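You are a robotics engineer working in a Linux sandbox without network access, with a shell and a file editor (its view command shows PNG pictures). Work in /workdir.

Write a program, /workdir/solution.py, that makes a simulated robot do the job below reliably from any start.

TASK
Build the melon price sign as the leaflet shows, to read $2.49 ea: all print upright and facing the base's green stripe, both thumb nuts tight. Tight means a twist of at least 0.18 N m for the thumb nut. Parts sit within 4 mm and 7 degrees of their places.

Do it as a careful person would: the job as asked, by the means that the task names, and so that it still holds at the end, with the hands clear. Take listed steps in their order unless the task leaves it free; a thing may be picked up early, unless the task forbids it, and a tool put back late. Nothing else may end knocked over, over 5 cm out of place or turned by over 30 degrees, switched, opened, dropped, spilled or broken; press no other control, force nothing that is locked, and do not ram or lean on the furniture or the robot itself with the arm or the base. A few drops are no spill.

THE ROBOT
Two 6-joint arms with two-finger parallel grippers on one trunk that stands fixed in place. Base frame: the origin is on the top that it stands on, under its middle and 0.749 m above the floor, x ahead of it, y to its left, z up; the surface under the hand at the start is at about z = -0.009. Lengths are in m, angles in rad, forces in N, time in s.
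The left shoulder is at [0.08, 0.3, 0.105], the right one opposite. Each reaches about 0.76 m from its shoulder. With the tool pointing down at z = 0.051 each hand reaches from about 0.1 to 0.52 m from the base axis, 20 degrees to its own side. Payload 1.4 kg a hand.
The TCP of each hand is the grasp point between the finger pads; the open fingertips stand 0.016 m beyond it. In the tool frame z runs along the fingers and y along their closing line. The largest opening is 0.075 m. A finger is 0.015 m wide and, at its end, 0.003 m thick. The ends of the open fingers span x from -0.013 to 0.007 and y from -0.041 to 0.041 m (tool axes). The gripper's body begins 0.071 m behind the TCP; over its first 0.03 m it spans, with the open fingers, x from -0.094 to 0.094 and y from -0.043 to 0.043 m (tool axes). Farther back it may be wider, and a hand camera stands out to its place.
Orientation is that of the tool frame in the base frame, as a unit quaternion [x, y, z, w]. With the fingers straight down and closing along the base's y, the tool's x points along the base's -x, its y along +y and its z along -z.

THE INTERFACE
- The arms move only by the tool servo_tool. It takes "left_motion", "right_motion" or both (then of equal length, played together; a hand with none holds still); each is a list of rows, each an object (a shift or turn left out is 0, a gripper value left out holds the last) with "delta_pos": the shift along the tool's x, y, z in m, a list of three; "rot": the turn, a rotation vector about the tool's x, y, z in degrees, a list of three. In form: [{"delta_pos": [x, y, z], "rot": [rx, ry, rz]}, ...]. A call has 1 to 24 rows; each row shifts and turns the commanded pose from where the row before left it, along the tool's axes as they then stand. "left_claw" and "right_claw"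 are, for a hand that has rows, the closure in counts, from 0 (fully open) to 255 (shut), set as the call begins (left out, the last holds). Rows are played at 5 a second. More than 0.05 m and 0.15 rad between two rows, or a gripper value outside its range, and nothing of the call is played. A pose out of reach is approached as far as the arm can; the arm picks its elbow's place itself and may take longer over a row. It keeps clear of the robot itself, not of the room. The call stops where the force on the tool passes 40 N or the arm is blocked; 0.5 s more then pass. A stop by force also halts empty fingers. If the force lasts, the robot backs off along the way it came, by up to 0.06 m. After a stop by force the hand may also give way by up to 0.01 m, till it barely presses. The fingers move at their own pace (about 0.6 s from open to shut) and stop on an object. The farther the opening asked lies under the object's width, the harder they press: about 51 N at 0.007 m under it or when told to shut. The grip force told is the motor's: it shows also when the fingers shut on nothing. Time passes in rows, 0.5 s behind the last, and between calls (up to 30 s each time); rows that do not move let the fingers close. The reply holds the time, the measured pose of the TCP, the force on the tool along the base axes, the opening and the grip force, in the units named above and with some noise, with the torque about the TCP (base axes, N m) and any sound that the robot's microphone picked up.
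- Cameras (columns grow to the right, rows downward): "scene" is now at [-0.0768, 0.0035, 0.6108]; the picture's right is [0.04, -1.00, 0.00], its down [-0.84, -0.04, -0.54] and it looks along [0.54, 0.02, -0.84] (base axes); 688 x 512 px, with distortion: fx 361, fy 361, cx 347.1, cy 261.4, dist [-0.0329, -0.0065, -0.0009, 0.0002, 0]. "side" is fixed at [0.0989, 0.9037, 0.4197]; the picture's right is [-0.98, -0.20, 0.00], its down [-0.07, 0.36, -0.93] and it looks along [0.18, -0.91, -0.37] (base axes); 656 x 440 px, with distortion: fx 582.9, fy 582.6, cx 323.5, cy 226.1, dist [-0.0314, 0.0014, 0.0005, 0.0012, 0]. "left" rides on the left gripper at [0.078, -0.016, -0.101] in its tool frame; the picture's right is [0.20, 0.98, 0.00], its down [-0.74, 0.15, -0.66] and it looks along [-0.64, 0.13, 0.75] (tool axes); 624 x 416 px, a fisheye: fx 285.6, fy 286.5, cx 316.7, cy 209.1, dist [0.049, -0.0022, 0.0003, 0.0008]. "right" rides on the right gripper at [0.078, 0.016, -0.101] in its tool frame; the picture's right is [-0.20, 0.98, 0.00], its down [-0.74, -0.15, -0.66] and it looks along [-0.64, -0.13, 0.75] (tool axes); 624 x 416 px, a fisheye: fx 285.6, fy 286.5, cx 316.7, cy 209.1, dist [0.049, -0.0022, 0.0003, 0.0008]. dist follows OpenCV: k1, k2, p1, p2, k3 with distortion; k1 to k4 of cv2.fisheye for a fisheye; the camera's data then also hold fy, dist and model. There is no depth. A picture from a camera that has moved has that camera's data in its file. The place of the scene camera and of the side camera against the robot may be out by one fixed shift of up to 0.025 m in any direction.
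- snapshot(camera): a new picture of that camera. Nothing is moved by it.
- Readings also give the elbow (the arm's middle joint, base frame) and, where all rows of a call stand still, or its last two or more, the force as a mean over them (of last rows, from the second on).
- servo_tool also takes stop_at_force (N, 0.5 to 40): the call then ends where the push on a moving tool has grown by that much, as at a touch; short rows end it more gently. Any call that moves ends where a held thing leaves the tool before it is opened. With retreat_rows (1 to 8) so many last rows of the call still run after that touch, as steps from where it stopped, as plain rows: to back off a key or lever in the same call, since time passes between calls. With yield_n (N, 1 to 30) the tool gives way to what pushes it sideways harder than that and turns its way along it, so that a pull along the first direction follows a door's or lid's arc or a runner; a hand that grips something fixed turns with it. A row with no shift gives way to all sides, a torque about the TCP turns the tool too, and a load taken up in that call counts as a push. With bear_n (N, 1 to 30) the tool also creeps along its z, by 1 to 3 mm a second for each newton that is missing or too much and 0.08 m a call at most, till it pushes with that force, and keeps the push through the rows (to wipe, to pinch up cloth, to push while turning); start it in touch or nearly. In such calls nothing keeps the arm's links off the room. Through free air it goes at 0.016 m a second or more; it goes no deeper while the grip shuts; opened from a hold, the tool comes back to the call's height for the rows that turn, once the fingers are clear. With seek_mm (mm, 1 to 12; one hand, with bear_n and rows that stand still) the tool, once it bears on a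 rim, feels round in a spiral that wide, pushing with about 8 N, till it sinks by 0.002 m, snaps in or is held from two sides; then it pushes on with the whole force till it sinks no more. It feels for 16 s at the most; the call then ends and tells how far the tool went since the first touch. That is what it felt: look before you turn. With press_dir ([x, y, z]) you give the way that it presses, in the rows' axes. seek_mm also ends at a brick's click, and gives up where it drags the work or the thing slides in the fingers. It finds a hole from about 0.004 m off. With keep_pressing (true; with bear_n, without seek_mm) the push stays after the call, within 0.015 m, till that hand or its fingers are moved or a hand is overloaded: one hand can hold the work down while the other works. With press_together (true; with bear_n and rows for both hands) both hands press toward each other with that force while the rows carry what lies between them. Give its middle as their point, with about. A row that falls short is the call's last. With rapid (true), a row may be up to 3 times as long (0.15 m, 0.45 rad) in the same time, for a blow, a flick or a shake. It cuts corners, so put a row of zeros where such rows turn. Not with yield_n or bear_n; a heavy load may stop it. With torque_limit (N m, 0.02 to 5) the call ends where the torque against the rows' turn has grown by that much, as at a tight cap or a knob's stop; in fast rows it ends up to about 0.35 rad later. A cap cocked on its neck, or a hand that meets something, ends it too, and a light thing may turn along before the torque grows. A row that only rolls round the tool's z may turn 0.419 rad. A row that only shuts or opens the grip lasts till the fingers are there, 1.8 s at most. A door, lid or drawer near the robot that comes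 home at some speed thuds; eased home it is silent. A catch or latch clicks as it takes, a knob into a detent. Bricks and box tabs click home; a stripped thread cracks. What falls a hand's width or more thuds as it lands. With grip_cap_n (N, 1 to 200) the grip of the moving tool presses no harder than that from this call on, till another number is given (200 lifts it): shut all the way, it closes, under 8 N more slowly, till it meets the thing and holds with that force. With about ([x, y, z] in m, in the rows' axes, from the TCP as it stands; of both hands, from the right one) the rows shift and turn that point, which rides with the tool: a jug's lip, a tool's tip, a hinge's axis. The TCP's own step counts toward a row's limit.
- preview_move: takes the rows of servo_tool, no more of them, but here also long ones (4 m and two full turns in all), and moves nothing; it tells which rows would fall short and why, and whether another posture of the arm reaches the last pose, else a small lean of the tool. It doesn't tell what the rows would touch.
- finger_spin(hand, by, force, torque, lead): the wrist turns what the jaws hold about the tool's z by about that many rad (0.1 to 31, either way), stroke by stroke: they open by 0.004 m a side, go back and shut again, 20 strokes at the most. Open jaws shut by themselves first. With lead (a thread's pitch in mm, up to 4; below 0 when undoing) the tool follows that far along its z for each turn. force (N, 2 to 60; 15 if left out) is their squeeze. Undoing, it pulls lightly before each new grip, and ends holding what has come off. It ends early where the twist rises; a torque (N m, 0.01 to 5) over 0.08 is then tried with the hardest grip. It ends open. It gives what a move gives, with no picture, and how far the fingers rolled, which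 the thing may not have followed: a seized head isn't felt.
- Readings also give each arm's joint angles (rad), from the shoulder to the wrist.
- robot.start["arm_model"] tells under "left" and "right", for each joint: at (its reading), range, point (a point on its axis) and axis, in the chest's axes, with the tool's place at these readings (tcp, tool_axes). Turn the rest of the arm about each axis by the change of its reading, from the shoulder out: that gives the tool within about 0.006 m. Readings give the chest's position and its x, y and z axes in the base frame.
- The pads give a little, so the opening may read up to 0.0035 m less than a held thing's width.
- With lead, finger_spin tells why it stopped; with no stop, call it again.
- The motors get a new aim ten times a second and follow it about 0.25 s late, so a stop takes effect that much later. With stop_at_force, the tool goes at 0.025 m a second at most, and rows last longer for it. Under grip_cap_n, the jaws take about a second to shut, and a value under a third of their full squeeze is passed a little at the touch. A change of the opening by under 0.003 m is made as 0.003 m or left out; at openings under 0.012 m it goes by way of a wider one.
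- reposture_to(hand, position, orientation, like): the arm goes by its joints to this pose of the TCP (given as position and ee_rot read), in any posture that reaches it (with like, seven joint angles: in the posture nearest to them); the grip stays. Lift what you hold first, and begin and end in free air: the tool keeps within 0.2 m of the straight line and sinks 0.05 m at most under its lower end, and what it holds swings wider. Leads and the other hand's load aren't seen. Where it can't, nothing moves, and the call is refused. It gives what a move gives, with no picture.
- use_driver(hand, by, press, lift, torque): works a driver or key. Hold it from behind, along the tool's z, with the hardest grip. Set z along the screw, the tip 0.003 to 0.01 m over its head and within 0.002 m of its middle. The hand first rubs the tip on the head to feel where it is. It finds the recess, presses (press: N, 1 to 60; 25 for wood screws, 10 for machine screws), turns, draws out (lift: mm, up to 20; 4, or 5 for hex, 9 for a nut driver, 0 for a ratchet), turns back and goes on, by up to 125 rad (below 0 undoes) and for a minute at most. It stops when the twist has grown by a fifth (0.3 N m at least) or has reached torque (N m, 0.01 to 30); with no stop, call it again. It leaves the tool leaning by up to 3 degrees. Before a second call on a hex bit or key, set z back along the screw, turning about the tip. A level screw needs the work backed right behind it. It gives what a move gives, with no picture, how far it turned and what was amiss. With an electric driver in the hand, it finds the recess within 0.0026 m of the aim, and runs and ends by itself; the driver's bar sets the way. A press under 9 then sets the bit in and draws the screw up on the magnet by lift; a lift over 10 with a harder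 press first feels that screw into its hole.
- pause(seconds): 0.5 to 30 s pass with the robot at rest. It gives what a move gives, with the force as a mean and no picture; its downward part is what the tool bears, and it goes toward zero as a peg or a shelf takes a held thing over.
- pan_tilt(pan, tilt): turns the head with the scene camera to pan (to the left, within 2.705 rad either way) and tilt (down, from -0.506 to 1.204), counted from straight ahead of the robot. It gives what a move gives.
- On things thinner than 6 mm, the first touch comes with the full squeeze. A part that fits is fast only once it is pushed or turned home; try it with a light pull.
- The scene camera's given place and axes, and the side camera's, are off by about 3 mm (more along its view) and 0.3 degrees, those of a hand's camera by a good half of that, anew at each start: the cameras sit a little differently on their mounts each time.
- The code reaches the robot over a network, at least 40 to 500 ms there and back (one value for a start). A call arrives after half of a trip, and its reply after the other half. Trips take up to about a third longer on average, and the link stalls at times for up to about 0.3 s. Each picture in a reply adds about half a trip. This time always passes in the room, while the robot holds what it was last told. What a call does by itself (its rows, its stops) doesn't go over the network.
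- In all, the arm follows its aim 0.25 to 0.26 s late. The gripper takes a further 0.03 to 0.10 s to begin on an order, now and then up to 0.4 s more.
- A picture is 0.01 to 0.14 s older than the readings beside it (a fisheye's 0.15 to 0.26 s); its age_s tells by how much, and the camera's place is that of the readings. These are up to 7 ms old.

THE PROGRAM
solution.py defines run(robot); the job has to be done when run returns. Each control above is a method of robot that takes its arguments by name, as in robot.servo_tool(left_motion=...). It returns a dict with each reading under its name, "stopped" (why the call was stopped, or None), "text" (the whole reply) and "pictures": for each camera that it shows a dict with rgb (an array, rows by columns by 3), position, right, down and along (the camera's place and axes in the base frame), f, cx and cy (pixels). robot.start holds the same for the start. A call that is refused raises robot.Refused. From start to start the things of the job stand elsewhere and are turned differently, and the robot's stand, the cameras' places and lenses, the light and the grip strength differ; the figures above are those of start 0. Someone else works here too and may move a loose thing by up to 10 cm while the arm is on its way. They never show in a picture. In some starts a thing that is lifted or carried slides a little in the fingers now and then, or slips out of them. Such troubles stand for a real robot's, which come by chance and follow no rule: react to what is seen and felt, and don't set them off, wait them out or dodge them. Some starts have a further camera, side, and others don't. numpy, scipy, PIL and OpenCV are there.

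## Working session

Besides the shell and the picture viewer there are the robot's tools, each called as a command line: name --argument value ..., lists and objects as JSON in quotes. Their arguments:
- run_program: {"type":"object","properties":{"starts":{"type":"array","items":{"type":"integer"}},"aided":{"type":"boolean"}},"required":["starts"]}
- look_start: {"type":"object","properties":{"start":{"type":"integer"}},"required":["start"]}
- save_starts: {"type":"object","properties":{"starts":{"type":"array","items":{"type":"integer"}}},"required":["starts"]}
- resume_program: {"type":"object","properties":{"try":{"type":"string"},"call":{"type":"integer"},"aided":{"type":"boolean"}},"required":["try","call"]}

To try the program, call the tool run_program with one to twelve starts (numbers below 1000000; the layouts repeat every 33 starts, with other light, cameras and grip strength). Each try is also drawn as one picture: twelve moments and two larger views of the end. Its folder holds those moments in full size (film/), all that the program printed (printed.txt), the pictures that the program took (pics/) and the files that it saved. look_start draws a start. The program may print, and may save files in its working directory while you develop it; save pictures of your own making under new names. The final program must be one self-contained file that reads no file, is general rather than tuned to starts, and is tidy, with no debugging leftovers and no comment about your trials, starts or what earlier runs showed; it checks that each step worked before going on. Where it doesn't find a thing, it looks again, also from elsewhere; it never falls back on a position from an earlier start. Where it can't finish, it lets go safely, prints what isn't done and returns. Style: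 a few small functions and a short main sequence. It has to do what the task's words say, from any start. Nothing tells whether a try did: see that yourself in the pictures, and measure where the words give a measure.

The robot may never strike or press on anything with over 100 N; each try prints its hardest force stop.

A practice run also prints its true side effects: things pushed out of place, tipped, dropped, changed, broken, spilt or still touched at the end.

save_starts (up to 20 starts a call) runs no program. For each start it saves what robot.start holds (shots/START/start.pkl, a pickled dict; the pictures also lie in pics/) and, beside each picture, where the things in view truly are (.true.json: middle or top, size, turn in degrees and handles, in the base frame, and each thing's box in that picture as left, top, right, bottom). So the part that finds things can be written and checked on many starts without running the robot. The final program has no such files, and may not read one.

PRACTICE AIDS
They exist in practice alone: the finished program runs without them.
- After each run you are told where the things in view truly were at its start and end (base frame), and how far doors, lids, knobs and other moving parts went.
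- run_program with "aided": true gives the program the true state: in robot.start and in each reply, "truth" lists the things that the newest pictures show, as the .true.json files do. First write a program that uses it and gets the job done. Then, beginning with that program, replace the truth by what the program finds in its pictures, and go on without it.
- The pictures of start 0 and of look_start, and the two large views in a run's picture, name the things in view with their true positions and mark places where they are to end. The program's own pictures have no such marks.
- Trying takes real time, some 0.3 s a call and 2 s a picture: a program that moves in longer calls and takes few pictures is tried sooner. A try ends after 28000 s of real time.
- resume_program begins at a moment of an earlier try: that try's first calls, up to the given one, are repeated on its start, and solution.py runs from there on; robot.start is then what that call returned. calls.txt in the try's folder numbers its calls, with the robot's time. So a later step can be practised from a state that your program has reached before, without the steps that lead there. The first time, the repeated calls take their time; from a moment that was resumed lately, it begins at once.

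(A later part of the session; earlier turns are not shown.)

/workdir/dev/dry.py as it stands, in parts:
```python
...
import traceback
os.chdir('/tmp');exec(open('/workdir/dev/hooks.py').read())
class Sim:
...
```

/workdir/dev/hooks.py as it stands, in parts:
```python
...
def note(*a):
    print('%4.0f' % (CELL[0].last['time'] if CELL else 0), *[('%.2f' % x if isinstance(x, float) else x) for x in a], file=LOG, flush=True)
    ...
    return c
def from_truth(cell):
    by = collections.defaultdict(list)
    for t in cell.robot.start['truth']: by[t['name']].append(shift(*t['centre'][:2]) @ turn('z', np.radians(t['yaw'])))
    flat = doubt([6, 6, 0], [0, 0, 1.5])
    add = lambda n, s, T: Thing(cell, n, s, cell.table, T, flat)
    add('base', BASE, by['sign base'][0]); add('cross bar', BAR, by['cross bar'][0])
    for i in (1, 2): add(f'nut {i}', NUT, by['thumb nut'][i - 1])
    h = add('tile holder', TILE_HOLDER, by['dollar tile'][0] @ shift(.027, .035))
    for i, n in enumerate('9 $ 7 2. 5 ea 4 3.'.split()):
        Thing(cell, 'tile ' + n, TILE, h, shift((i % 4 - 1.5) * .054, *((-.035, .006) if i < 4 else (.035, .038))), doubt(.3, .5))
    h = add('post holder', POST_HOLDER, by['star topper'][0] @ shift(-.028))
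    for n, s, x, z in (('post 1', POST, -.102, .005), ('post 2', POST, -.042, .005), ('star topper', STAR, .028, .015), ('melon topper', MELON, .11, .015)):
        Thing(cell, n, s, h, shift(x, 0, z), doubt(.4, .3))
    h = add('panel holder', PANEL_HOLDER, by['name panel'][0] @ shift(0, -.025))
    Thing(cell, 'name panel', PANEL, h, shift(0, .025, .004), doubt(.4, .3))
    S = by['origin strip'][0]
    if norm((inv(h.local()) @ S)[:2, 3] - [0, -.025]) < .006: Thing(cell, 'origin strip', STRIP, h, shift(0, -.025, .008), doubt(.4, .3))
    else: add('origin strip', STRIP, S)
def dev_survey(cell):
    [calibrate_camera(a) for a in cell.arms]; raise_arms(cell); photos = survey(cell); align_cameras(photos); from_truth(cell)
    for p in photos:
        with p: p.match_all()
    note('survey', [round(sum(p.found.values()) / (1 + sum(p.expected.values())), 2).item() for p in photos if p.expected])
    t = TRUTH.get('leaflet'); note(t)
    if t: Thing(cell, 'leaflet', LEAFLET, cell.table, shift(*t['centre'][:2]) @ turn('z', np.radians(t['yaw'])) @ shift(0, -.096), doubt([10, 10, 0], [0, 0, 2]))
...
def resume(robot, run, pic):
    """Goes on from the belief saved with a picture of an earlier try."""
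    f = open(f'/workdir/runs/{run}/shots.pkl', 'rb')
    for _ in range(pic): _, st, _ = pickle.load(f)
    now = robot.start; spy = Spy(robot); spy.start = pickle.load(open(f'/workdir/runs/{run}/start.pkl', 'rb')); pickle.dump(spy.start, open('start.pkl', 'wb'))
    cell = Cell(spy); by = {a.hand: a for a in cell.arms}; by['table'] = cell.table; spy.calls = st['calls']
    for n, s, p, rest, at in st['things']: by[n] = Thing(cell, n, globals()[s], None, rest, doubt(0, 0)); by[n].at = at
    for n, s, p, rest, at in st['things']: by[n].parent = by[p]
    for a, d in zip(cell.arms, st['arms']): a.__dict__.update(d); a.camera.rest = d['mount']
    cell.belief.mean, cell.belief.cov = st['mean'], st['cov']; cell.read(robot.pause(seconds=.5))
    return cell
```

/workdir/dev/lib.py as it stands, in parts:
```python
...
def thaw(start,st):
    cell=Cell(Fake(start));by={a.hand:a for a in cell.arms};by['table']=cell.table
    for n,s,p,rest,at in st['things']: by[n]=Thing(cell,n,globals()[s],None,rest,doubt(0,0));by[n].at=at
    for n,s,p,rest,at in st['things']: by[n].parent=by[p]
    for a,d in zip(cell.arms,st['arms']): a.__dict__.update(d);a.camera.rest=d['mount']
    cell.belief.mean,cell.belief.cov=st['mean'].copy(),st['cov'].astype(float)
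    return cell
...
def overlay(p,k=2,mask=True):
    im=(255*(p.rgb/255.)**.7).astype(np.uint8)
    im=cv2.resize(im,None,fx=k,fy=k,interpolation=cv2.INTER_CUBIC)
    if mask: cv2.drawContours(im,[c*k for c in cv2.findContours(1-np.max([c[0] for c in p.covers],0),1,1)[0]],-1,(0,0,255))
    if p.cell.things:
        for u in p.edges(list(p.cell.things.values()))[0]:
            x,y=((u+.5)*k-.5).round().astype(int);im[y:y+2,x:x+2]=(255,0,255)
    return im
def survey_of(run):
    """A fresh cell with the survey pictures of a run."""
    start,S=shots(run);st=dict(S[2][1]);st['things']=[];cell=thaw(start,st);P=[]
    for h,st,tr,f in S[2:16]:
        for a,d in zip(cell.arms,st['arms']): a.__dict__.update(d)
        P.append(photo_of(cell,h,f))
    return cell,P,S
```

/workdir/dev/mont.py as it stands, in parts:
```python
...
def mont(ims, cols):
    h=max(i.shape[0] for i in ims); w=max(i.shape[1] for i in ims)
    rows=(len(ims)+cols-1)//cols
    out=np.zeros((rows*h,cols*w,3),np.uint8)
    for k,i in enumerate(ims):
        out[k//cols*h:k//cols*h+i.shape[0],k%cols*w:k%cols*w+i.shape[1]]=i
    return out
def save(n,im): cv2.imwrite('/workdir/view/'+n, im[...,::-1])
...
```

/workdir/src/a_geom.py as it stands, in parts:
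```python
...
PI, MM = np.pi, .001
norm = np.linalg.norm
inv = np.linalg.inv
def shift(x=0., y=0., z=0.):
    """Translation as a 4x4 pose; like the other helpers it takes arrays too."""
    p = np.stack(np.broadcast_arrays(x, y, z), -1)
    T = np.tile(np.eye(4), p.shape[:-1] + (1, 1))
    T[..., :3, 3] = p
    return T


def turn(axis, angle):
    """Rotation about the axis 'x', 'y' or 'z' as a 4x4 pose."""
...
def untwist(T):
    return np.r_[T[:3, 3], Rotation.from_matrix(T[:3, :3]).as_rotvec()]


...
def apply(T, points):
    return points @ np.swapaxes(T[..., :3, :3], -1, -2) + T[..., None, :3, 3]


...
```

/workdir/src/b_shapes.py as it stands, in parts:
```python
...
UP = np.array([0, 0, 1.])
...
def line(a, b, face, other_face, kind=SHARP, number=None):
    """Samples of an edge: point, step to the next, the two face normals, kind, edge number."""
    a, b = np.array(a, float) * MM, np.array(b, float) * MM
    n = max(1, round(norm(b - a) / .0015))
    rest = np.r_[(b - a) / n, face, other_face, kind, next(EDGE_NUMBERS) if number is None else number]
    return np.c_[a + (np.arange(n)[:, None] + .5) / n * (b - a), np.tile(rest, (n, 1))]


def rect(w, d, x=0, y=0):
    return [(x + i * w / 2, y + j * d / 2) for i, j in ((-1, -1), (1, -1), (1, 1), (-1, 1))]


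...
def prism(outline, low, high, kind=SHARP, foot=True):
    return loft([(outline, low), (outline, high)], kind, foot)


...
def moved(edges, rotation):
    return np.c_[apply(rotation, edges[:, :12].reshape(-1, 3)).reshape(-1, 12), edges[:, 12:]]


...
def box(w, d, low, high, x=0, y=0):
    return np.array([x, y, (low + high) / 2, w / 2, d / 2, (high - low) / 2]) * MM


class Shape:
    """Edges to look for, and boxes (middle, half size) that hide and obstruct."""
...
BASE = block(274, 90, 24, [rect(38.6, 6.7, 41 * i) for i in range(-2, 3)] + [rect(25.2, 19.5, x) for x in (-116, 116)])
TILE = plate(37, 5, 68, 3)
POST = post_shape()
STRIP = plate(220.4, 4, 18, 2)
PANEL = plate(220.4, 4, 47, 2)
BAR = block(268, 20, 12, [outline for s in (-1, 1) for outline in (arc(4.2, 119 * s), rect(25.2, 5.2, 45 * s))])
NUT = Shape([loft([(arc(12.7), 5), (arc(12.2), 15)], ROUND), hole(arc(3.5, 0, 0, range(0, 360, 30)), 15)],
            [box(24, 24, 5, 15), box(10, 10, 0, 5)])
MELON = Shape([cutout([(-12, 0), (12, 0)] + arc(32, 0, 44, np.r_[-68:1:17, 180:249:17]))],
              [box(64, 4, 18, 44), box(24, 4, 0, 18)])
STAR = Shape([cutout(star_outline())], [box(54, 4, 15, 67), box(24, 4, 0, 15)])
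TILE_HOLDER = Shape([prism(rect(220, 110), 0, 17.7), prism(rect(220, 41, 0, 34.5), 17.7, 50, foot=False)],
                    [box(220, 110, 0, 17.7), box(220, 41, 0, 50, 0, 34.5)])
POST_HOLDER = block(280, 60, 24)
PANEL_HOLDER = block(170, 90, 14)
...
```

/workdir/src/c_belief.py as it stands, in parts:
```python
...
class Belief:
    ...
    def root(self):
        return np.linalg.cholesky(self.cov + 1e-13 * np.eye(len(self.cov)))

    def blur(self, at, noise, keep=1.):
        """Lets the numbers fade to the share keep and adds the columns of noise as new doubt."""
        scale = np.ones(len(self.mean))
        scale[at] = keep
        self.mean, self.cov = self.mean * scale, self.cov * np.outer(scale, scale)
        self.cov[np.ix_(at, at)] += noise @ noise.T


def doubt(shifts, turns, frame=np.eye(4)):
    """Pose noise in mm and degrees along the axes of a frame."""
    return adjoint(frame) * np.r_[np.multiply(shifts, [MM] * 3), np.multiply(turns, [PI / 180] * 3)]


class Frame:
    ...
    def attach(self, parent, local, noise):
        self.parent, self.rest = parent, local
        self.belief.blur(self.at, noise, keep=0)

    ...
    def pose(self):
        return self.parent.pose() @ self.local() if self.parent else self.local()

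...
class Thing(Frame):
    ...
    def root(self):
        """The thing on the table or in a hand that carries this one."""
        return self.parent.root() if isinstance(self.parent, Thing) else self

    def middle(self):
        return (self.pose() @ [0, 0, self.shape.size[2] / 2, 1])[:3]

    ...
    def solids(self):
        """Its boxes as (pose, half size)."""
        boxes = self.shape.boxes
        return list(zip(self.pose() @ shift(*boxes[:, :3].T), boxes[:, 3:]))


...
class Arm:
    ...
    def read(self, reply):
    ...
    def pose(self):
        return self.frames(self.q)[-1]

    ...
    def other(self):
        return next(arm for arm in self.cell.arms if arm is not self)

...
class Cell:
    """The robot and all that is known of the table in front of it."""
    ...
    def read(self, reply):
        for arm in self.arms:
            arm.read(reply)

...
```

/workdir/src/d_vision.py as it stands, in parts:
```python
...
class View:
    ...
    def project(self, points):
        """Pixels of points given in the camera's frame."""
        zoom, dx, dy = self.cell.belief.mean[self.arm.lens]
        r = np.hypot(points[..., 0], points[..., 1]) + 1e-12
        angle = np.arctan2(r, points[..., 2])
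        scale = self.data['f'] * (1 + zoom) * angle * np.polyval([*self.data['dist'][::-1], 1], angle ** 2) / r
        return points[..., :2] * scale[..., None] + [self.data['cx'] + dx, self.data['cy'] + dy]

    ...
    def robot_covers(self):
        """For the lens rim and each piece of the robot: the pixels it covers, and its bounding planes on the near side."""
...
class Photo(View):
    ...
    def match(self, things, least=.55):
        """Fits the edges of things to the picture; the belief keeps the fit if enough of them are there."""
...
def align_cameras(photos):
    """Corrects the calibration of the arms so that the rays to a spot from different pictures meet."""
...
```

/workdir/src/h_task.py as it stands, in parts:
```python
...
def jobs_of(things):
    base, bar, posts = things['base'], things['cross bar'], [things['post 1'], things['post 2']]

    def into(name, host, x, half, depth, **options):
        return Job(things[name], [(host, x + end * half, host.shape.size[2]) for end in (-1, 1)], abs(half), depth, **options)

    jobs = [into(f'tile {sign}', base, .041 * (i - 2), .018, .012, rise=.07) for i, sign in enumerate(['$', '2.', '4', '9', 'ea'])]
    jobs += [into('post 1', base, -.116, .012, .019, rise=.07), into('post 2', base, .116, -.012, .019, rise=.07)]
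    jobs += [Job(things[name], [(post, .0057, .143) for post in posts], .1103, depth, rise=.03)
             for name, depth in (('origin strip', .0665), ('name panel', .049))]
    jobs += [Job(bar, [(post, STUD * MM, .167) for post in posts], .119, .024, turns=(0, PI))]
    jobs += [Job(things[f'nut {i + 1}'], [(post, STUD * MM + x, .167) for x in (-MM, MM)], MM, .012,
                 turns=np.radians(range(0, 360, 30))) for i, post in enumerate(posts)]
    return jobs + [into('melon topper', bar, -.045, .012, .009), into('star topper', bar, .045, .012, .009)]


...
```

```bash
cd /workdir/dev; ./../ed <<'E'
@@ o2.py span
c2=thaw(start,S[16][1])
==
    D=collections
==
from_truth(cell)
@@ o2.py sub
def tints
==
_h=open('/workdir/dev/hooks.py').read();exec(_h[_h.index('def from_truth'):_h.index('def dev_survey')])
def tints
E
time python3 o2.py "014_*" "016_start[12]" 017_start10 017_start4
```

```text
014_start0 [ 0.18 -0.27  4.63] [ 0.21 -0.29  4.78] [0.01 0.02 0.06] [0.01 0.02 0.04]
014_start16 [ 0.23 -0.33  4.9 ] [ 0.18 -0.27  5.04] [0.01 0.02 0.15] [0.01 0.02 0.07]
014_start20 [ 0.2  -0.31  4.89] [ 0.19 -0.29  4.84] [0.02 0.04 0.05] [0.01 0.02 0.05]
014_start29 [ 0.18 -0.3   4.69] [ 0.19 -0.28  4.67] [0.01 0.02 0.06] [0.01 0.02 0.05]
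014_start3 [ 0.2  -0.32  4.55] [ 0.25 -0.34  4.84] [0.01 0.01 0.08] [0.01 0.02 0.05]
014_start6 [ 0.2  -0.33  4.73] [ 0.17 -0.28  4.8 ] [0.01 0.02 0.05] [0.01 0.02 0.04]
014_start8 [ 0.22 -0.3   4.77] [ 0.18 -0.28  4.93] [0.01 0.02 0.11] [0.01 0.02 0.04]
016_start1 [ 0.24 -0.31  4.84] [ 0.19 -0.28  4.9 ] [0.01 0.03 0.05] [0.01 0.02 0.04]
016_start2 [ 0.18 -0.32  4.74] [ 0.16 -0.28  4.75] [0.01 0.01 0.08] [0.01 0.01 0.04]
017_start10 [ 0.15 -0.28  4.79] [ 0.16 -0.25  4.86] [0.   0.02 0.08] [0.01 0.02 0.03]
017_start4 [ 0.24 -0.3   4.79] [ 0.2  -0.28  5.  ] [0.01 0.01 0.09] [0.01 0.02 0.04]
    wood 11 med [ 0.01 -0.01  0.05] between [0.   0.   0.01] p10 [-0.02 -0.04 -0.15] p90 [0.05 0.03 0.21]
    base 11 med [-0.13  0.22 -0.48] between [0.01 0.01 0.06] p10 [-0.15  0.21 -0.82] p90 [-0.12  0.24 -0.2 ]
   tileH 11 med [-0.16  0.22 -0.14] between [0.01 0.01 0.06] p10 [-0.18  0.2  -0.35] p90 [-0.15  0.24 -0.  ]
    tile 9 med [-0.11  0.13 -0.34] between [0.01 0.02 0.12] p10 [-0.13  0.06 -0.93] p90 [-0.05  0.16 -0.02]
   postH 11 med [-0.16  0.22 -0.01] between [0.01 0.01 0.04] p10 [-0.18  0.19 -0.25] p90 [-0.15  0.23  0.1 ]
    post 11 med [-0.08  0.13 -0.12] between [0.01 0.01 0.07] p10 [-0.13  0.07 -0.35] p90 [-0.03  0.18 -0.01]
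    star 11 med [ 0.11 -0.94 -0.54] between [0.01 0.07 0.08] p10 [ 0.05 -1.15 -0.75] p90 [ 0.19 -0.67 -0.34]
   melon 11 med [ 0.82  0.14 -0.67] between [0.09 0.05 0.08] p10 [ 0.24 -0.07 -0.84] p90 [ 0.99  0.25 -0.48]
     nut 11 med [ 0.12 -0.77 -0.43] between [0.04 0.07 0.15] p10 [-0.01 -1.   -0.83] p90 [ 0.19 -0.51  0.12]
  panelH 11 med [-0.16  0.2  -0.25] between [0.01 0.01 0.06] p10 [-0.18  0.19 -0.47] p90 [-0.15  0.22 -0.06]
   cross 11 med [-0.13  0.2  -0.83] between [0.   0.01 0.07] p10 [-0.14  0.16 -1.18] p90 [-0.09  0.22 -0.61]
    name 7 med [-0.4  -0.07 -1.11] between [0.08 0.04 0.09] p10 [-0.64 -0.18 -1.37] p90 [ 0.4   0.08 -0.8 ]
  origin 5 med [-0.33 -0.82 -0.83] between [0.03 0.09 0.17] p10 [-0.38 -1.07 -1.29] p90 [-0.23 -0.53 -0.28]
   tileB 4 med [-0.12  0.14 -0.23] between [0.02 0.02 0.02] p10 [-0.14  0.09 -0.55] p90 [-0.07  0.17  0.01]
 originB 3 med [-0.32 -0.78 -0.75] between [0.01 0.09 0.07] p10 [-0.36 -1.08 -1.04] p90 [-0.2  -0.54 -0.27]
real	0m34.279s
user	1m1.176s
sys	0m1.291s
```

```bash
cd /workdir; cat > src/g_find.py <<'E'


# ---------------------------------------------------------------- finding things by colour
# A tint is the middle and the spread of (red/green, blue/green, brightness), as logarithms against the table's wood.

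WOOD = (0, 0, 0), (.07, .09, 1)
DARK = (-.13, .21, -.65), (.05, .07, .4)
GREY = (-.15, .2, -.12), (.06, .08, .3)
PALE = (-.1, .14, 0), (.05, .05, .5)
GOLD = (.1, -.8, -.3), (.14, .3, 1)
LIME = (-.33, -.75, -.6), (.12, .35, 1)
GREEN = (-.55, -.1, -1), (.17, .15, 1)
RED = (.85, .14, -.6), (.25, .2, 1)
TINTS = {LEAFLET: [PALE, DARK], BASE: [DARK], BAR: [DARK], TILE_HOLDER: [GREY, PALE], POST_HOLDER: [GREY, PALE],
         PANEL_HOLDER: [GREY, GREEN], TILE: [PALE], POST: [PALE], STRIP: [LIME], PANEL: [GREEN], NUT: [GOLD],
         STAR: [GOLD], MELON: [RED, GREEN]}
PITCH = .0025
GRID = np.moveaxis(np.mgrid[-.15:.95:PITCH, -.95:.85:PITCH, :1], 0, -1)[:, :, 0]
AWAY = shift(z=-50)


def log_colours(rgb):
    red, green, blue = np.moveaxis(np.log(rgb + 6.), -1, 0)
    return np.stack([red - green, blue - green, (red + green + blue) / 3], -1)


def likeness(colours, tints):
    return np.max([np.exp(-.5 * (((colours - middle) / spread) ** 2).sum(-1)) for middle, spread in tints], 0)


def sample(image, pixels):
    return cv2.remap(image.astype(np.float32), pixels.astype(np.float32), None, cv2.INTER_LINEAR)


def measure_wood(arm, photos):
    """Notes the colour that the table has for this arm's camera."""
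    colours = []
    for photo in photos:
        with photo:
            pixels, seen = photo.pixels(GRID[100:260:4, 180:540:4])
        colours += [sample(photo.rgb, pixels)[seen]] * (photo.arm is arm)
    arm.wood = np.median(log_colours(np.vstack(colours)), 0)


def chart(photos, tints, height, ignored=()):
    """A map of the level at this height over the table: how much it has the tints, leaving the ignored things out."""
    total, weights = 0, .02
    for photo in photos:
        with photo:
            points, camera = apply(photo.cell.table.pose() @ shift(z=height), GRID), photo.arm.camera.pose()
            (pixels, seen), free = photo.pixels(points), np.ones(photo.rgb.shape[:2], np.uint8)
            for thing in ignored:
                corners = photo.project(apply(inv(camera) @ thing.pose(), thing.shape.points))
                cv2.fillConvexPoly(free, cv2.convexHull(corners.round().astype(np.int32)), 0)
        rays = points - camera[:3, 3]
        weight = seen * sample(cv2.erode(free, None), pixels) * (rays[..., 2] / norm(rays, axis=-1)) ** 4
        total += weight * sample(likeness(log_colours(cv2.blur(photo.rgb, (3, 3))) - photo.arm.wood, tints), pixels)
        weights += weight
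    return (total / weights).astype(np.float32)


def patches(level, width, depth):
    """The places where a patch of this size stands out most on a chart, as (score, pose)."""
    reach = int(np.hypot(width, depth) / 2 / PITCH) + 6
    cells = np.moveaxis(np.mgrid[-reach:reach + 1, -reach:reach + 1], 0, -1) * PITCH
    yaws, scores = np.arange(0, PI, .01 / max(width, depth, .06)), []
    for yaw in yaws:
        u, v = np.moveaxis(np.abs(cells @ turn('z', yaw)[:2, :2]) - [width / 2, depth / 2], -1, 0)
        zones = (u < 0) & (v < 0), (np.abs(u - .007) < .006) & (v < 0), (np.abs(v - .007) < .006) & (u < 0)
        scores.append(cv2.filter2D(level, -1, sum(k * zone / zone.sum() for k, zone in zip((1, -.5, -.5), zones))))
    best, yaws = np.max(scores, 0), yaws[np.argmax(scores, 0)]
    peaks = (best == cv2.dilate(best, np.ones((15, 15)))) & (best > max(.1, .6 * best.max()))
    return list(zip(best[peaks], shift(*GRID[peaks].T) @ turn('z', yaws[peaks])))


def evidence(photos, things):
    """Fits the things to the pictures; returns the share of their edges that these show."""
    found, expected = 0, 3
    for photo in photos:
        with photo:
            photo.found, photo.expected = collections.Counter(), collections.Counter()
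            photo.match(things)
        found, expected = found + sum(photo.found.values()), expected + sum(photo.expected.values())
    return found / expected


def choose(photos, thing, guesses, least=.6):
    """Puts the thing at the guess (parent, pose, doubt) that the pictures bear out best, if any is good enough."""
    cell, outcomes = photos[0].cell, []
    before = thing.parent, thing.rest, cell.belief.mean, cell.belief.cov
    for guess in guesses:
        thing.attach(*guess)
        nearest = sorted(photos, key=lambda photo: norm(photo.eye - thing.middle()))[:8]
        outcomes.append((evidence(nearest, cell.load_of(thing)), (*guess[:2], cell.belief.mean, cell.belief.cov)))
        cell.belief.mean, cell.belief.cov = before[2:]
    note('choose', thing.name, 100 * np.array([o[0] for o in outcomes]))
    share, (thing.parent, thing.rest, cell.belief.mean, cell.belief.cov) = max([(least, before)] + outcomes, key=first)
    return share > least


def first(items):
    return items[0]


def places_for(photos, thing):
    """Guesses at where the thing stands on the table."""
    cell, tints = photos[0].cell, TINTS[thing.shape]
    others = [other for other in cell.things.values() if other.root() is not thing and other.middle()[2] > -1
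              and (other.shape is LEAFLET or TINTS.get(other.shape, [0])[0] == tints[0])]
    width, depth, height = (.42, .06, .01) if thing.shape is LEAFLET else 2 * thing.shape.boxes[0, 3:]
    found = sorted(patches(chart(photos, tints, .7 * height, others), width, depth), key=first, reverse=True)[:3]
    note('patches', thing.name, 100 * np.array([f[0] for f in found]))
    flips = (0,) if thing.shape in (BASE, BAR, STRIP, NUT) else (0, PI)
    return [(cell.table, T @ turn('z', flip) @ shift(0, -depth / 2 * (thing.shape is LEAFLET)), doubt([5, 5, 0], [0, 0, 2]))
            for _, T in found for flip in flips]


def place_wall(photos):
    """The wall rises at the edge of the table behind the leaflet."""
    cell = photos[0].cell
    wood = cv2.erode(np.uint8(chart(photos, [WOOD], 0) > .5), None, iterations=2)
    outline = max(cv2.findContours(wood, cv2.RETR_EXTERNAL, cv2.CHAIN_APPROX_SIMPLE)[0], key=cv2.contourArea)
    sides = turn('z', np.radians(np.arange(0, 360, 90) - cv2.minAreaRect(outline)[2]))
    facing = sides[np.argmax(sides[:, :, 1] @ cell.things['leaflet'].pose()[:, 1])]
    distance = (GRID[outline[:, 0, 1], outline[:, 0, 0]] @ facing[:3, 1]).max()
    Thing(cell, 'wall', WALL, cell.table, facing @ shift(0, distance + .02), doubt(0, 0))


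KIT = [('leaflet', LEAFLET, []), ('base', BASE, []),
       ('tile holder', TILE_HOLDER, [(f'tile {sign}', TILE, (54 * (i % 4) - 81, 70 * (i // 4) - 35, 32 * (i // 4) + 6))
                                     for i, sign in enumerate('9 $ 7 2. 5 ea 4 3.'.split())]),
       ('post holder', POST_HOLDER, [('post 1', POST, (-102, 0, 5)), ('post 2', POST, (-42, 0, 5)),
                                     ('star topper', STAR, (28, 0, 15)), ('melon topper', MELON, (110, 0, 15))]),
       ('panel holder', PANEL_HOLDER, [('name panel', PANEL, (0, 25, 4))]),
       ('origin strip', STRIP, []), ('cross bar', BAR, []), ('nut 1', NUT, []), ('nut 2', NUT, [])]


def find_kit(cell, photos):
    for name, shape, parts in KIT:
        thing = Thing(cell, name, shape, cell.table, AWAY, doubt(0, 0))
        for part_name, part_shape, place in parts:
            Thing(cell, part_name, part_shape, thing, shift(*np.multiply(place, MM)), doubt(.4, .4))
        guesses = places_for(photos, thing)
        if shape is STRIP:
            guesses.append((cell.things['panel holder'], shift(0, -.025, .008), doubt([2, .4, .3], .4)))
        choose(photos, thing, guesses)
    place_wall(photos)
E
./ed <<'E'
@@ b span
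LEAFLET = Shape(
==
==
LEAFLET = Shape([moved(prism(rect(420, 315, 0, 157.5), -1, 0), turn('x', 1.))],
                [box(420, 200 - y, 0, 1.56 * y + 45, 0, 100 + y / 2) for y in range(0, 160, 30)])
WALL = Shape([line((0, 0, 0), (1, 0, 0), -UP, -UP)], [box(3000, 100, 0, 1000, 0, 50)])
@@ c span
    def family(self
==
==
    def load_of(self, thing):
        """The thing, followed by all that it carries."""
        return [thing] + [part for other in self.things.values() if other.parent is thing for part in self.load_of(other)]
@@ d all
self.cell.family(thing)
==
self.cell.load_of(thing)
@@ h sub
cell.family(cell.things['base'])
==
cell.load_of(cell.things['base'])
@@ h sub
arm.cell.family(job.marks[0][0])
==
arm.cell.load_of(arm.cell.things['base'])
@@ d sub
        self.covers = list(self.robot_covers())
==
        self.covers, self.eye = list(self.robot_covers()), arm.camera.pose()[:3, 3]
E
cat > dev/f1.py <<'E'
from lib import *
import lib
_h=open('/workdir/dev/hooks.py').read();exec(_h[_h.index('def from_truth'):_h.index('def dev_survey')])
np.set_printoptions(precision=0)
def one(r):
    L=[];lib.note=lambda *a:L.append(' '.join(map(str,a[2:] if a[0]=='choose' else (a[1][:1]+a[1][-4:],a[2]))).replace('.',''))
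    cell,P,S=survey_of(r);t=time.time();align_cameras(P);[measure_wood(a,P) for a in cell.arms];find_kit(cell,P)
    c2=Cell(cell.robot);from_truth(c2);E=[]
    for n,x in c2.things.items():
        d=untwist(inv(x.pose())@cell.things[n].pose());a=abs(np.degrees(d[5]));a=min(a,180-a) if x.shape in(BASE,BAR,STRIP) else a
        if x.shape is NUT: d=min((cell.things[k].middle()-x.middle() for k in('nut 1','nut 2')),key=norm);a=0
        if norm(d[:3])>.015 or a>3 or getattr(x.parent,'name','')!=getattr(cell.things[n].parent,'name',''): E.append((n,d[:3]*1000,round(a)))
    if os.environ.get('SHOW'):
        ims=[]
        for i in eval(os.environ['SHOW']):
            with P[i]: ims.append(overlay(P[i],1)[::-1,::-1])
        save('g.png',mont(ims,2))
    return '%s %ds %s wall %s ERR %s'%(r,time.time()-t,' '.join(L),untwist(cell.things['wall'].pose())[[0,5]]*[1000,57.3],E)
from multiprocessing import Pool
runs=[os.path.basename(r) for a in sys.argv[1:] for r in sorted(glob.glob('/workdir/runs/'+a))]
for s in Pool(2).imap(one,runs): print(s,flush=True)
E
cd dev; SHOW="[1,3,4,8,10,11]" python3 f1.py 014_start16
```

```text
014_start16 27s lflet [39 38 36] [35 39 38 57 47 37] bbase [64] [98] tlder [49 44 41] [68 94 11  7 30 32] plder [51 38 38] [56 92 13 12 20 24] plder [47 41 40] [83 93 56 56 25 34] otrip [52] [90 92] c bar [47 40 36] [89 52 44] nut 1 [48] [95] nut 2 [22 20] [94 58] wall [0. 0.] ERR []
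```

View /workdir/view/g.png

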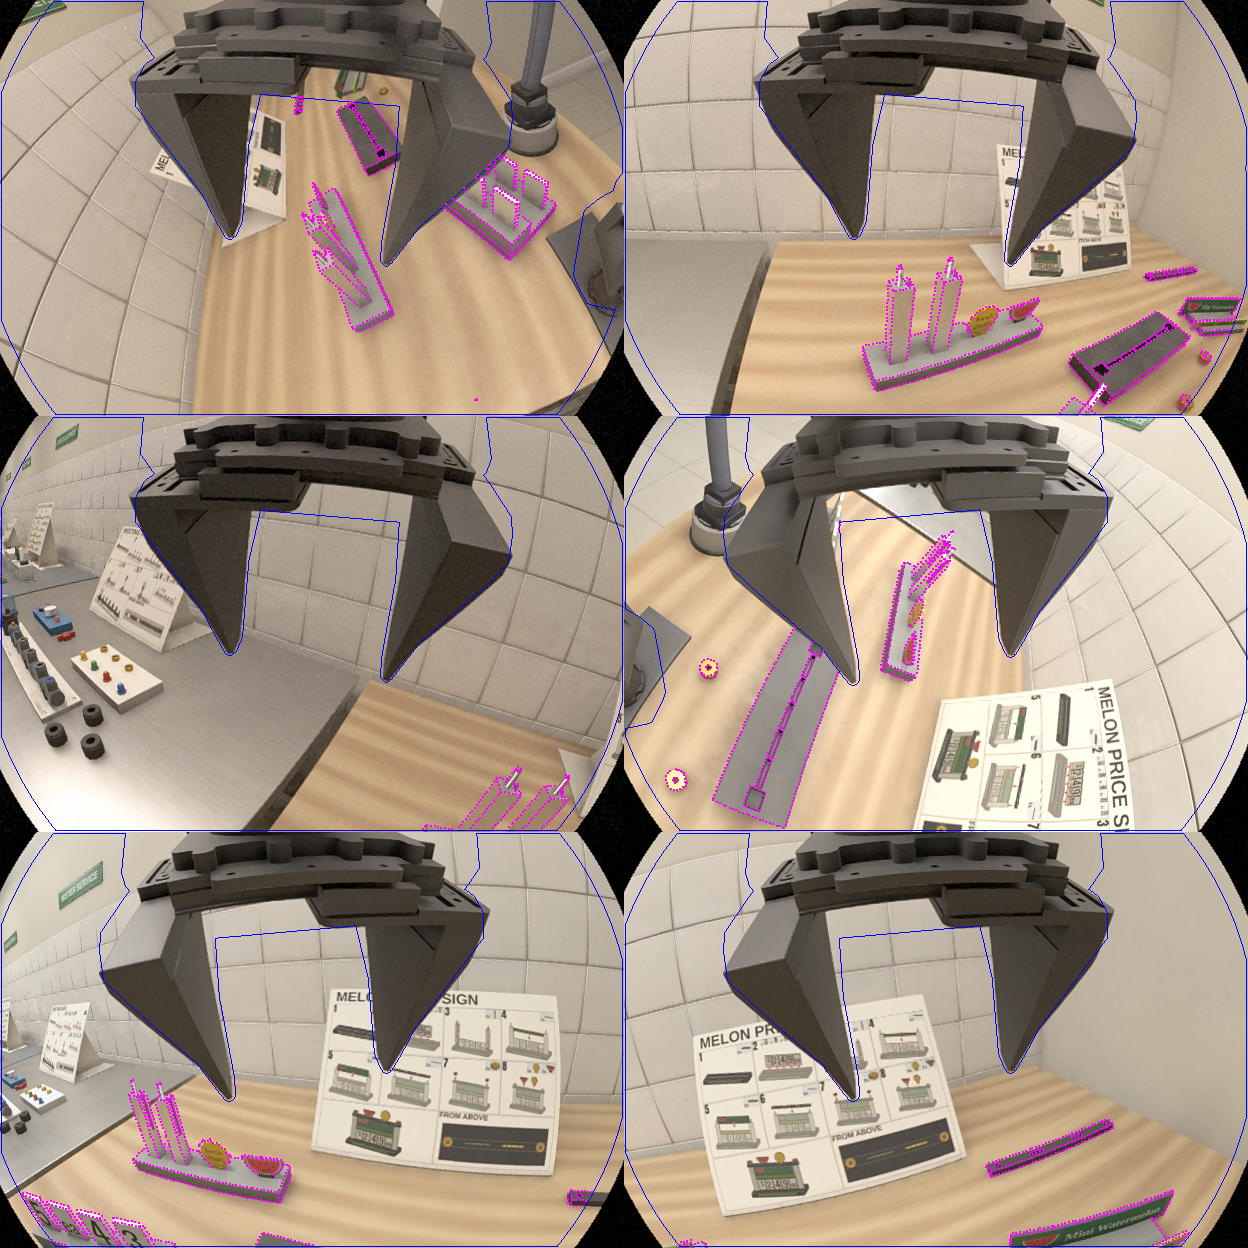

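```bash
cd /workdir/dev; cat > f2.py <<'E'
from lib import *
cell,P,S=survey_of('014_start16');align_cameras(P);[measure_wood(a,P) for a in cell.arms]
t=[x for s in S for x in s[2] if x['name']=='leaflet'][0];print(t)
c=chart(P,[PALE,DARK],.007);print([(round(s,2),untwist(T)[[0,1,5]]) for s,T in sorted(patches(c,.42,.06),key=first,reverse=True)[:5]])
w=chart(P,[WOOD],0);print([(round(s,2),untwist(T)[[0,1,5]]) for s,T in sorted(patches(1-w,.42,.06),key=first,reverse=True)[:5]])
b=Thing(cell,'base',BASE,cell.table,AWAY,doubt(0,0));choose(P,b,places_for(P,b))
L=Thing(cell,'leaflet',LEAFLET,cell.table,shift(*t['centre'][:2])@turn('z',np.radians(t['yaw']))@shift(0,-.096),doubt([10,10,0],[10,0,2]))
ims=[]
for i in (10,11):
    with P[i]: ims.append(overlay(P[i],1)[::-1,::-1])
f=lambda c:cv2.resize(np.uint8(255*c[::-1,::-1,None].repeat(3,2)),(624,416))
save('g.png',mont(ims+[f(c),f(w)],2))
E
python3 f2.py
```

```text
{'name': 'leaflet', 'centre': [0.605, -0.284, 0.127], 'size': [0.42, 0.193, 0.265], 'yaw': -92.0, 'tilt': 0, 'foot_top_z': [-0.005, 0.26]}
[(np.float32(0.39), array([0.95, 0.24, 0.  ])), (np.float32(0.38), array([-0.07,  0.42,  2.69])), (np.float32(0.36), array([0.95, 0.3 , 2.98])), (np.float32(0.35), array([-0.02,  0.45,  2.36])), (np.float32(0.34), array([ 0.49, -0.95,  0.55]))]
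[(np.float32(0.47), array([0.41, 0.04, 1.74])), (np.float32(0.47), array([0.4 , 0.08, 1.74])), (np.float32(0.44), array([ 0.3 , -0.2 ,  1.62])), (np.float32(0.4), array([ 0.27, -0.18,  1.62])), (np.float32(0.38), array([0.95, 0.2 , 2.81]))]
```

View /workdir/view/g.png

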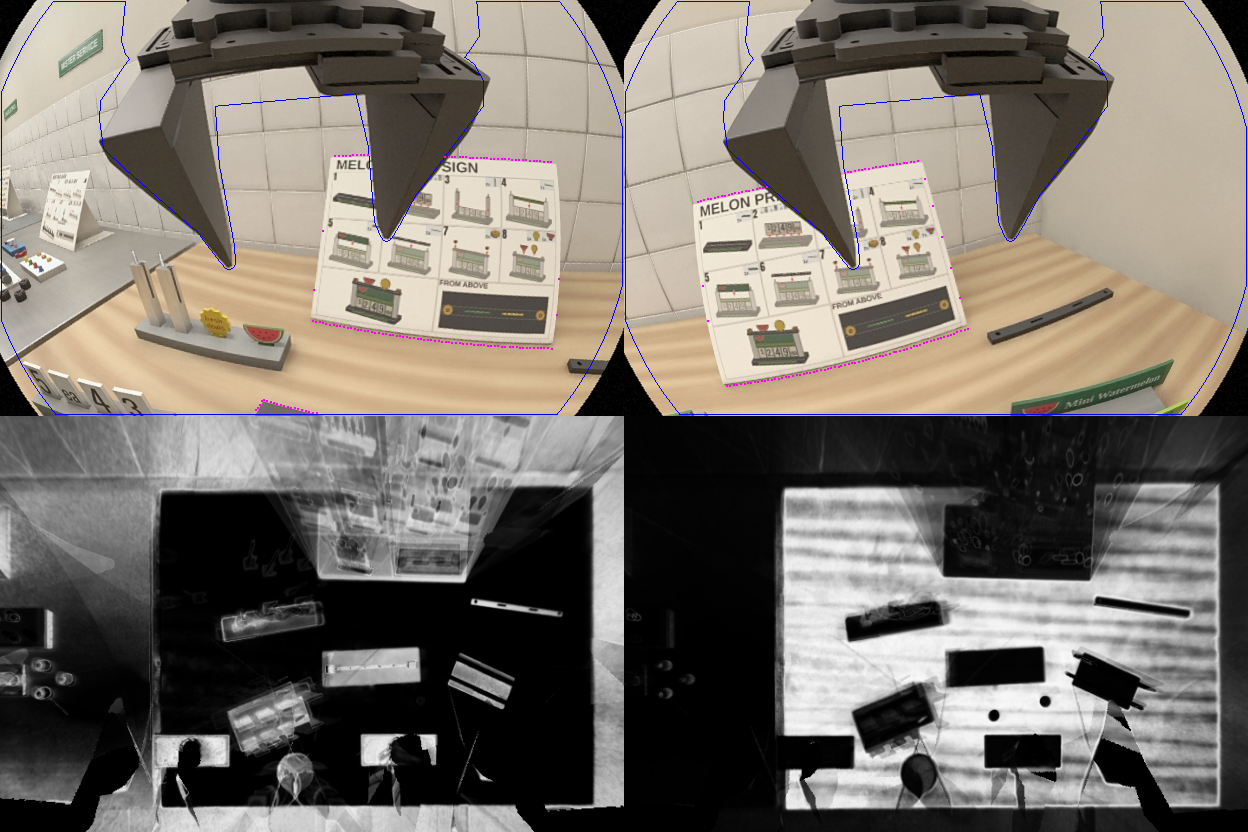

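```bash
cd /workdir; ./ed <<'E'
@@ g sub
LEAFLET: [PALE, DARK], BASE
==
BASE
@@ g span
    found, expected = 0, 3
==
def choose
==
    counts = np.tile([0, 3.], (len(things), 1))
    for photo in photos:
        with photo:
            photo.found, photo.expected = collections.Counter(), collections.Counter()
            photo.match(things)
        counts += [[photo.found[thing], photo.expected[thing]] for thing in things]
    return np.mean(counts[:, 0] / counts[:, 1])
@@ g span
def places_for
==
KIT = 
==
def ground_at(cell, things, place):
    """Height over the table of what is at this place."""
    tops = [0]
    for T, half in (solid for thing in things for solid in thing.solids()):
        x, y, z = (inv(T) @ cell.table.pose() @ place)[:3, 3]
        tops.append((half[2] - z) * (abs(x) < half[0] and abs(y) < half[1] and -z - half[2] < .003))
    return max(tops)


def places_for(photos, thing):
    """Guesses at where the thing stands on the table."""
    cell, tints = photos[0].cell, TINTS[thing.shape]
    others = [other for other in cell.things.values() if other.root() is not thing and not other.lost()]
    alike = [other for other in others if other.shape is LEAFLET or TINTS.get(other.shape, [0])[0] == tints[0]]
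    width, depth, height = 2 * thing.shape.boxes[0, 3:]
    found = patches(chart(photos, tints, .7 * height, alike), width, depth)
    note('patches', thing.name, 100 * np.array([f[0] for f in found]))
    flips = (0,) if thing.shape in (BASE, BAR, STRIP, NUT) else (0, PI)
    return [(cell.table, T @ turn('z', flip), ROUGHLY) for _, T in found for flip in flips if ground_at(cell, others, T) < .01]


def find_room(photos):
    """Finds the leaflet's stand, and the walls that rise behind it and at the right edge of the table."""
    cell, wood = photos[0].cell, chart(photos, [WOOD], 0)
    leaflet = Thing(cell, 'leaflet', LEAFLET, cell.table, AWAY, doubt(0, 0))
    note('patches', 'leaflet', 100 * np.array([f[0] for f in patches(-wood, .42, .19)]))
    choose(photos, leaflet, [(cell.table, T @ turn('z', flip) @ shift(0, -.095), 2 * ROUGHLY)
                             for _, T in patches(-wood, .42, .19) for flip in (0, PI)], least=.3)
    outlines = cv2.findContours(cv2.erode(np.uint8(wood > .4), None), cv2.RETR_EXTERNAL, cv2.CHAIN_APPROX_SIMPLE)[0]
    outline = max(outlines, key=cv2.contourArea)
    sides = turn('z', np.radians(np.arange(0, 360, 90) - cv2.minAreaRect(outline)[2]))
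    back = np.argmax(sides[:, :, 1] @ leaflet.pose()[:, 1])
    for name, side, gap in (('back wall', sides[back], .02), ('side wall', sides[back - 1], .05)):
        distance = (GRID[outline[:, 0, 1], outline[:, 0, 0]] @ side[:3, 1]).max()
        Thing(cell, name, WALL, cell.table, side @ shift(0, distance + gap), doubt(0, 0))
@@ g sub
('leaflet', LEAFLET, []), ('base'
==
('base'
@@ g sub
    place_wall(photos)
==

@@ g sub
    for name, shape, parts in KIT:
==
    find_room(photos)
    for name, shape, parts in KIT:
@@ g sub
    return list(zip(best[peaks], shift(*GRID[peaks].T) @ turn('z', yaws[peaks])))
==
    return sorted(zip(best[peaks], shift(*GRID[peaks].T) @ turn('z', yaws[peaks])), key=first, reverse=True)[:3]
@@ g sub
AWAY = shift(z=-50)
==
AWAY = shift(z=-50)
ROUGHLY = doubt([5, 5, 0], [0, 0, 2])
@@ c sub
    def middle(self):
==
    def lost(self):
        return self.middle()[2] < -1

    def middle(self):
@@ f1.py sub
untwist(cell.things['wall'].pose())[[0,5]]*[1000,57.3]
==
np.r_[untwist(cell.things['back wall'].pose())[[0,5]]*[1000,57.3],cell.things['side wall'].pose()[1,3]*1000]
E
cd dev; python3 f1.py "013_*" "014_*" "016_start[12]" 017_start10 017_start4 | sed 's/lder//g; s/  */ /g'
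```

```text
013_start0 31s lflet [45 41 37] [72 92 41 25 34 37] bbase [61] [96] t [47 46 45] [11 2 59 82 47 40] p [48 46 46] [41 89 9 10 34 38] p [65] [66 95] otrip [62] [97 63] c bar [54 40 39] [87 38 46] nut 1 [67 64] [91 90] nut 2 [63] [90] wall [ 811. -93. -688.] ERR []
013_start20 31s lflet [48 34 34] [65 93 42 42 46 29] bbase [58 45 45] [96 45 32] t [58 46 44] [44 84 20 22 33 29] p [51 46 46] [45 87 29 27 30 25] p [63 43] [66 91] otrip [61] [95 54] c bar [63 45 38] [94 39 36] nut 1 [70 62] [91 86] nut 2 [62] [86] wall [ 793. -95. -703.] ERR []
013_start29 31s lflet [49 39 34] [57 95 20 33 36 33] bbase [59 40 39] [96 38 26] t [54 49 45] [22 21 25 22 41 33] p [45 44 43] [26 27 12 13 41 43] p [64 39] [61 89 67 66] otrip [69] [96 54] c bar [55 40 40] [79 34 33] nut 1 [63 57] [94 89] nut 2 [56] [89] wall [ 790. -94. -669.] ERR [('base', array([-4., 17., -3.]), 1), ('cross bar', array([23., -5., -3.]), 1), ('nut 1', array([-15., -5., -3.]), 0), ('nut 2', array([-14., -5., -3.]), 0), ('tile ho', array([ 175., -342., -50003.]), 76), ('tile 9', array([ 270., -394., -50003.]), 76), ('tile $', array([ 229., -342., -50003.]), 76), ('tile 7', array([ 188., -289., -50003.]), 76), ('tile 2.', array([ 147., -237., -50003.]), 76), ('tile 5', array([ 202., -447., -50003.]), 76), ('tile ea', array([ 161., -395., -50003.]), 76), ('tile 4', array([ 120., -342., -50003.]), 76), ('tile 3.', array([ 79., -290., -50003.]), 76), ('post ho', array([ 404., -355., -50003.]), 108), ('post 1', array([ 538., -452., -50003.]), 108), ('post 2', array([ 459., -395., -50003.]), 108), ('star topper', array([ 368., -329., -50003.]), 108), ('melon topper', array([ 260., -251., -50003.]), 108), ('panel ho', array([ 6., -20., -3.]), 1), ('name panel', array([ 6., -20., -2.]), 1), ('origin strip', array([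 5., -19., -3.]), 1)]
013_start8 30s lflet [38 37 34] [67 91 48 50 30 29] bbase [57 45] [94 39] t [53 46 41] [56 82 16 14 10 11] p [49 44 38] [44 85 16 14 13 9] p [45 43 35] [70 89 15 16] otrip [46] [93] c bar [67 42] [94 46] nut 1 [71 53] [92 93] nut 2 [72] [92] wall [ 769. -92. -834.] ERR []
014_start0 29s lflet [45 41 37] [65 91 36 22 34 38] bbase [61] [97] t [46 45 45] [54 83 11 2 49 44] p [47 46 46] [40 88 10 10 29 36] p [65] [68 95] otrip [64] [97 63] c bar [54 39 39] [86 38 46] nut 1 [67 63] [91 89] nut 2 [62] [89] wall [ 814. -93. -687.] ERR []
014_start16 26s lflet [33 32 32] [32 40 40 43 80 87] bbase [62 40] [97 53] t [49 44 41] [56 79 12 14] p [48 37 37] [49 87 16 20] p [46 42 40] [84 90 26 31] otrip [51] [89] c bar [47 40 36] [87 51 47] nut 1 [47] [94] nut 2 [23 18] [94 54] wall [ 778. -90. -921.] ERR []
014_start20 29s lflet [49 35 34] [66 92 29 39 33 35] bbase [58 45 45] [96 32 47] t [57 46 44] [44 85 22 21 33 29] p [51 47 47] [45 87 30 25 31 26] p [64 43] [67 92] otrip [61] [93 55] c bar [63 45 39] [93 39 38] nut 1 [71 63] [91 86] nut 2 [63] [86] wall [ 792. -96. -703.] ERR []
014_start29 29s lflet [49 38 34] [58 95 18 33 39 32] bbase [58 39 38] [96 37 26] t [51 50 45] [22 7 25 21 40 34] p [45 45 44] [25 28 19 14 40 43] p [64] [61 89] otrip [68] [96 53] c bar [57 41 41] [80 42 35] nut 1 [64 59] [91 89] nut 2 [59] [90] wall [ 793. -94. -669.] ERR [('base', array([-4., 16., -3.]), 1), ('cross bar', array([23., -5., -3.]), 1), ('nut 1', array([-15., -5., -3.]), 0), ('tile ho', array([ 175., -342., -50003.]), 76), ('tile 9', array([ 270., -394., -50003.]), 76), ('tile $', array([ 229., -342., -50003.]), 76), ('tile 7', array([ 188., -289., -50003.]), 76), ('tile 2.', array([ 147., -237., -50003.]), 76), ('tile 5', array([ 202., -447., -50003.]), 76), ('tile ea',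 array([ 161., -395., -50003.]), 76), ('tile 4', array([ 120., -342., -50003.]), 76), ('tile 3.', array([ 79., -290., -50003.]), 76), ('post ho', array([ 404., -355., -50003.]), 108), ('post 1', array([ 538., -452., -50003.]), 108), ('post 2', array([ 459., -395., -50003.]), 108), ('star topper', array([ 368., -329., -50003.]), 108), ('melon topper', array([ 260., -251., -50003.]), 108), ('panel ho', array([ 6., -20., -3.]), 1), ('name panel', array([ 7., -20., -3.]), 1), ('origin strip', array([ 5., -19., -3.]), 1)]
014_start3 25s lflet [34 34 33] [37 15 37 36 40 37] bbase [69] [96] t [46 46 42] [10 8 37 81] p [56 55 51] [37 30 41 84] p [52 41 38] [74 89] otrip [44] [91] c bar [53 38 37] [90 26 44] nut 1 [71 61] [92 93] nut 2 [71] [92] wall [-19. 2. 37.] ERR [('base', array([ -4., -19., -1.]), 0), ('cross bar', array([-2., 21., -1.]), 1), ('nut 1', array([20., -5., -1.]), 0), ('nut 2', array([21., -4., -1.]), 0), ('tile ho', array([-6., 17., -1.]), 0), ('tile 9', array([-6., 16., -1.]), 0), ('tile $', array([-6., 16., -1.]), 0), ('tile 7', array([-6., 17., -1.]), 0), ('tile 2.', array([-6., 17., -1.]), 0), ('tile 5', array([-6., 16., -1.]), 1), ('tile ea', array([-6., 17., -1.]), 1), ('tile 4', array([-6., 17., -1.]), 0), ('tile 3.', array([-6., 17., -1.]), 0), ('post ho', array([ 2., 19., -1.]), 1), ('post 1', array([ 2., 18., -2.]), 1), ('post 2', array([ 2., 19., -2.]), 0), ('star topper', array([ 2., 19., -2.]), 1), ('melon topper', array([ 2., 20., -2.]), 0), ('panel ho', array([ 8., 20., -1.]), 1), ('name panel', array([ 8., 20., -1.]), 1), ('origin strip', array([ 9., 20., -2.]), 1)]
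014_start6 27s lflet [42 36 34] [65 93 37 36 39 46] bbase [54 47 47] [94 32 37] t [55 43 40] [51 81 6 8 11 12] p [49 43 41] [43 88 12 15 13 7] p [56 41 37] [80 93] otrip [49] [94] c bar [62 40 39] [94 46 42] nut 1 [70 57] [91 89] nut 2 [57] [89] wall [ 769. -95. -717.] ERR []
014_start8 28s lflet [38 36 35] [68 92 48 54 27 33] bbase [58 42] [94 36] t [51 41 39] [54 81 14 12 7 9] p [49 44 38] [42 86 19 14 13 8] p [45 43 36] [64 89 18 16] otrip [42] [92] c bar [66 41] [95 46] nut 1 [70 54] [91 91] nut 2 [55] [91] wall [ 767. -92. -831.] ERR []
016_start1 30s lflet [42 40 40] [54 89 46 43 50 40] bbase [60] [98] t [53 50 48] [62 84 6 4 47 40] p [49 47 41] [49 87 43 39 10 13] p [68] [77 92] otrip [74] [95 61] c bar [57 40] [88 36] nut 1 [63] [89] nut 2 [34] [94] wall [ 811. -86. -695.] ERR [('nut 2', array([13., -7., 3.]), 0), ('tile ho', array([ 2., 16., 3.]), 0), ('tile 9', array([ 2., 16., 3.]), 0), ('tile $', array([ 2., 16., 3.]), 0), ('tile 7', array([ 2., 16., 3.]), 0), ('tile 2.', array([ 2., 16., 3.]), 0), ('tile 5', array([ 2., 16., 3.]), 0), ('tile ea', array([ 2., 16., 3.]), 0), ('tile 4', array([ 2., 16., 3.]), 0), ('tile 3.', array([ 2., 16., 3.]), 0), ('post ho', array([ 7., 15., 3.]), 0), ('post 1', array([ 7., 16., 3.]), 0), ('post 2', array([ 7., 16., 3.]), 0), ('star topper', array([ 7., 15., 3.]), 1), ('melon topper', array([ 7., 15., 3.]), 1), ('origin strip', array([ 7., 13., 3.]), 1)]
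016_start2 27s lflet [38 37 33] [38 37 45 38 23 22] bbase [67] [] t [50 46 43] [37 30] p [58 50 48] [49 87] p [64 38] [56 86] otrip [57] [95 48] c bar [52 51 43] [87 34] nut 1 [70 63] [94] nut 2 [63] [] wall [-91. 95. 447.] ERR [('base', array([ -234., -306., -49999.]), 81), ('nut 2', array([270., -94., 1.]), 0), ('tile ho', array([ 136., -223., -49999.]), 101), ('tile 9', array([ 267., -261., -49999.]), 101), ('tile $', array([ 202., -208., -49999.]), 101), ('tile 7', array([ 138., -155., -49999.]), 101), ('tile 2.', array([ 74., -102., -49999.]), 101), ('tile 5', array([ 198., -345., -49999.]), 101), ('tile ea', array([ 134., -292., -49999.]), 101), ('tile 4', array([ 69., -239., -49999.]), 101), ('tile 3.', array([ 5., -186., -49999.]), 101)]
017_start10 29s lflet [41 39 37] [68 88 39 30 80 0] bbase [59 37] [95 40] t [56 47 45] [39 81 4 6 40 37] p [52 47 42] [43 85 37 38 9 9] p [67 40] [68 93] otrip [53] [92 55] c bar [64] [92] nut 1 [61 56] [87 88] nut 2 [60] [87] wall [ 811. -89. -776.] ERR []
017_start4 30s lflet [34 33 32] [69 94 49 50 53 54] bbase [74 44] [97 44] t [51 46 44] [54 83 45 39 6 16] p [51 48 48] [48 89 36 31 35 33] p [70] [65 88] otrip [51 41] [91 61 58] c bar [59 43 42] [91 47 36] nut 1 [47 43] [90 92] nut 2 [47] [90] wall [ 762. -83. -898.] ERR [('tile 5', array([ -7., -13., 2.]), 0)]
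```

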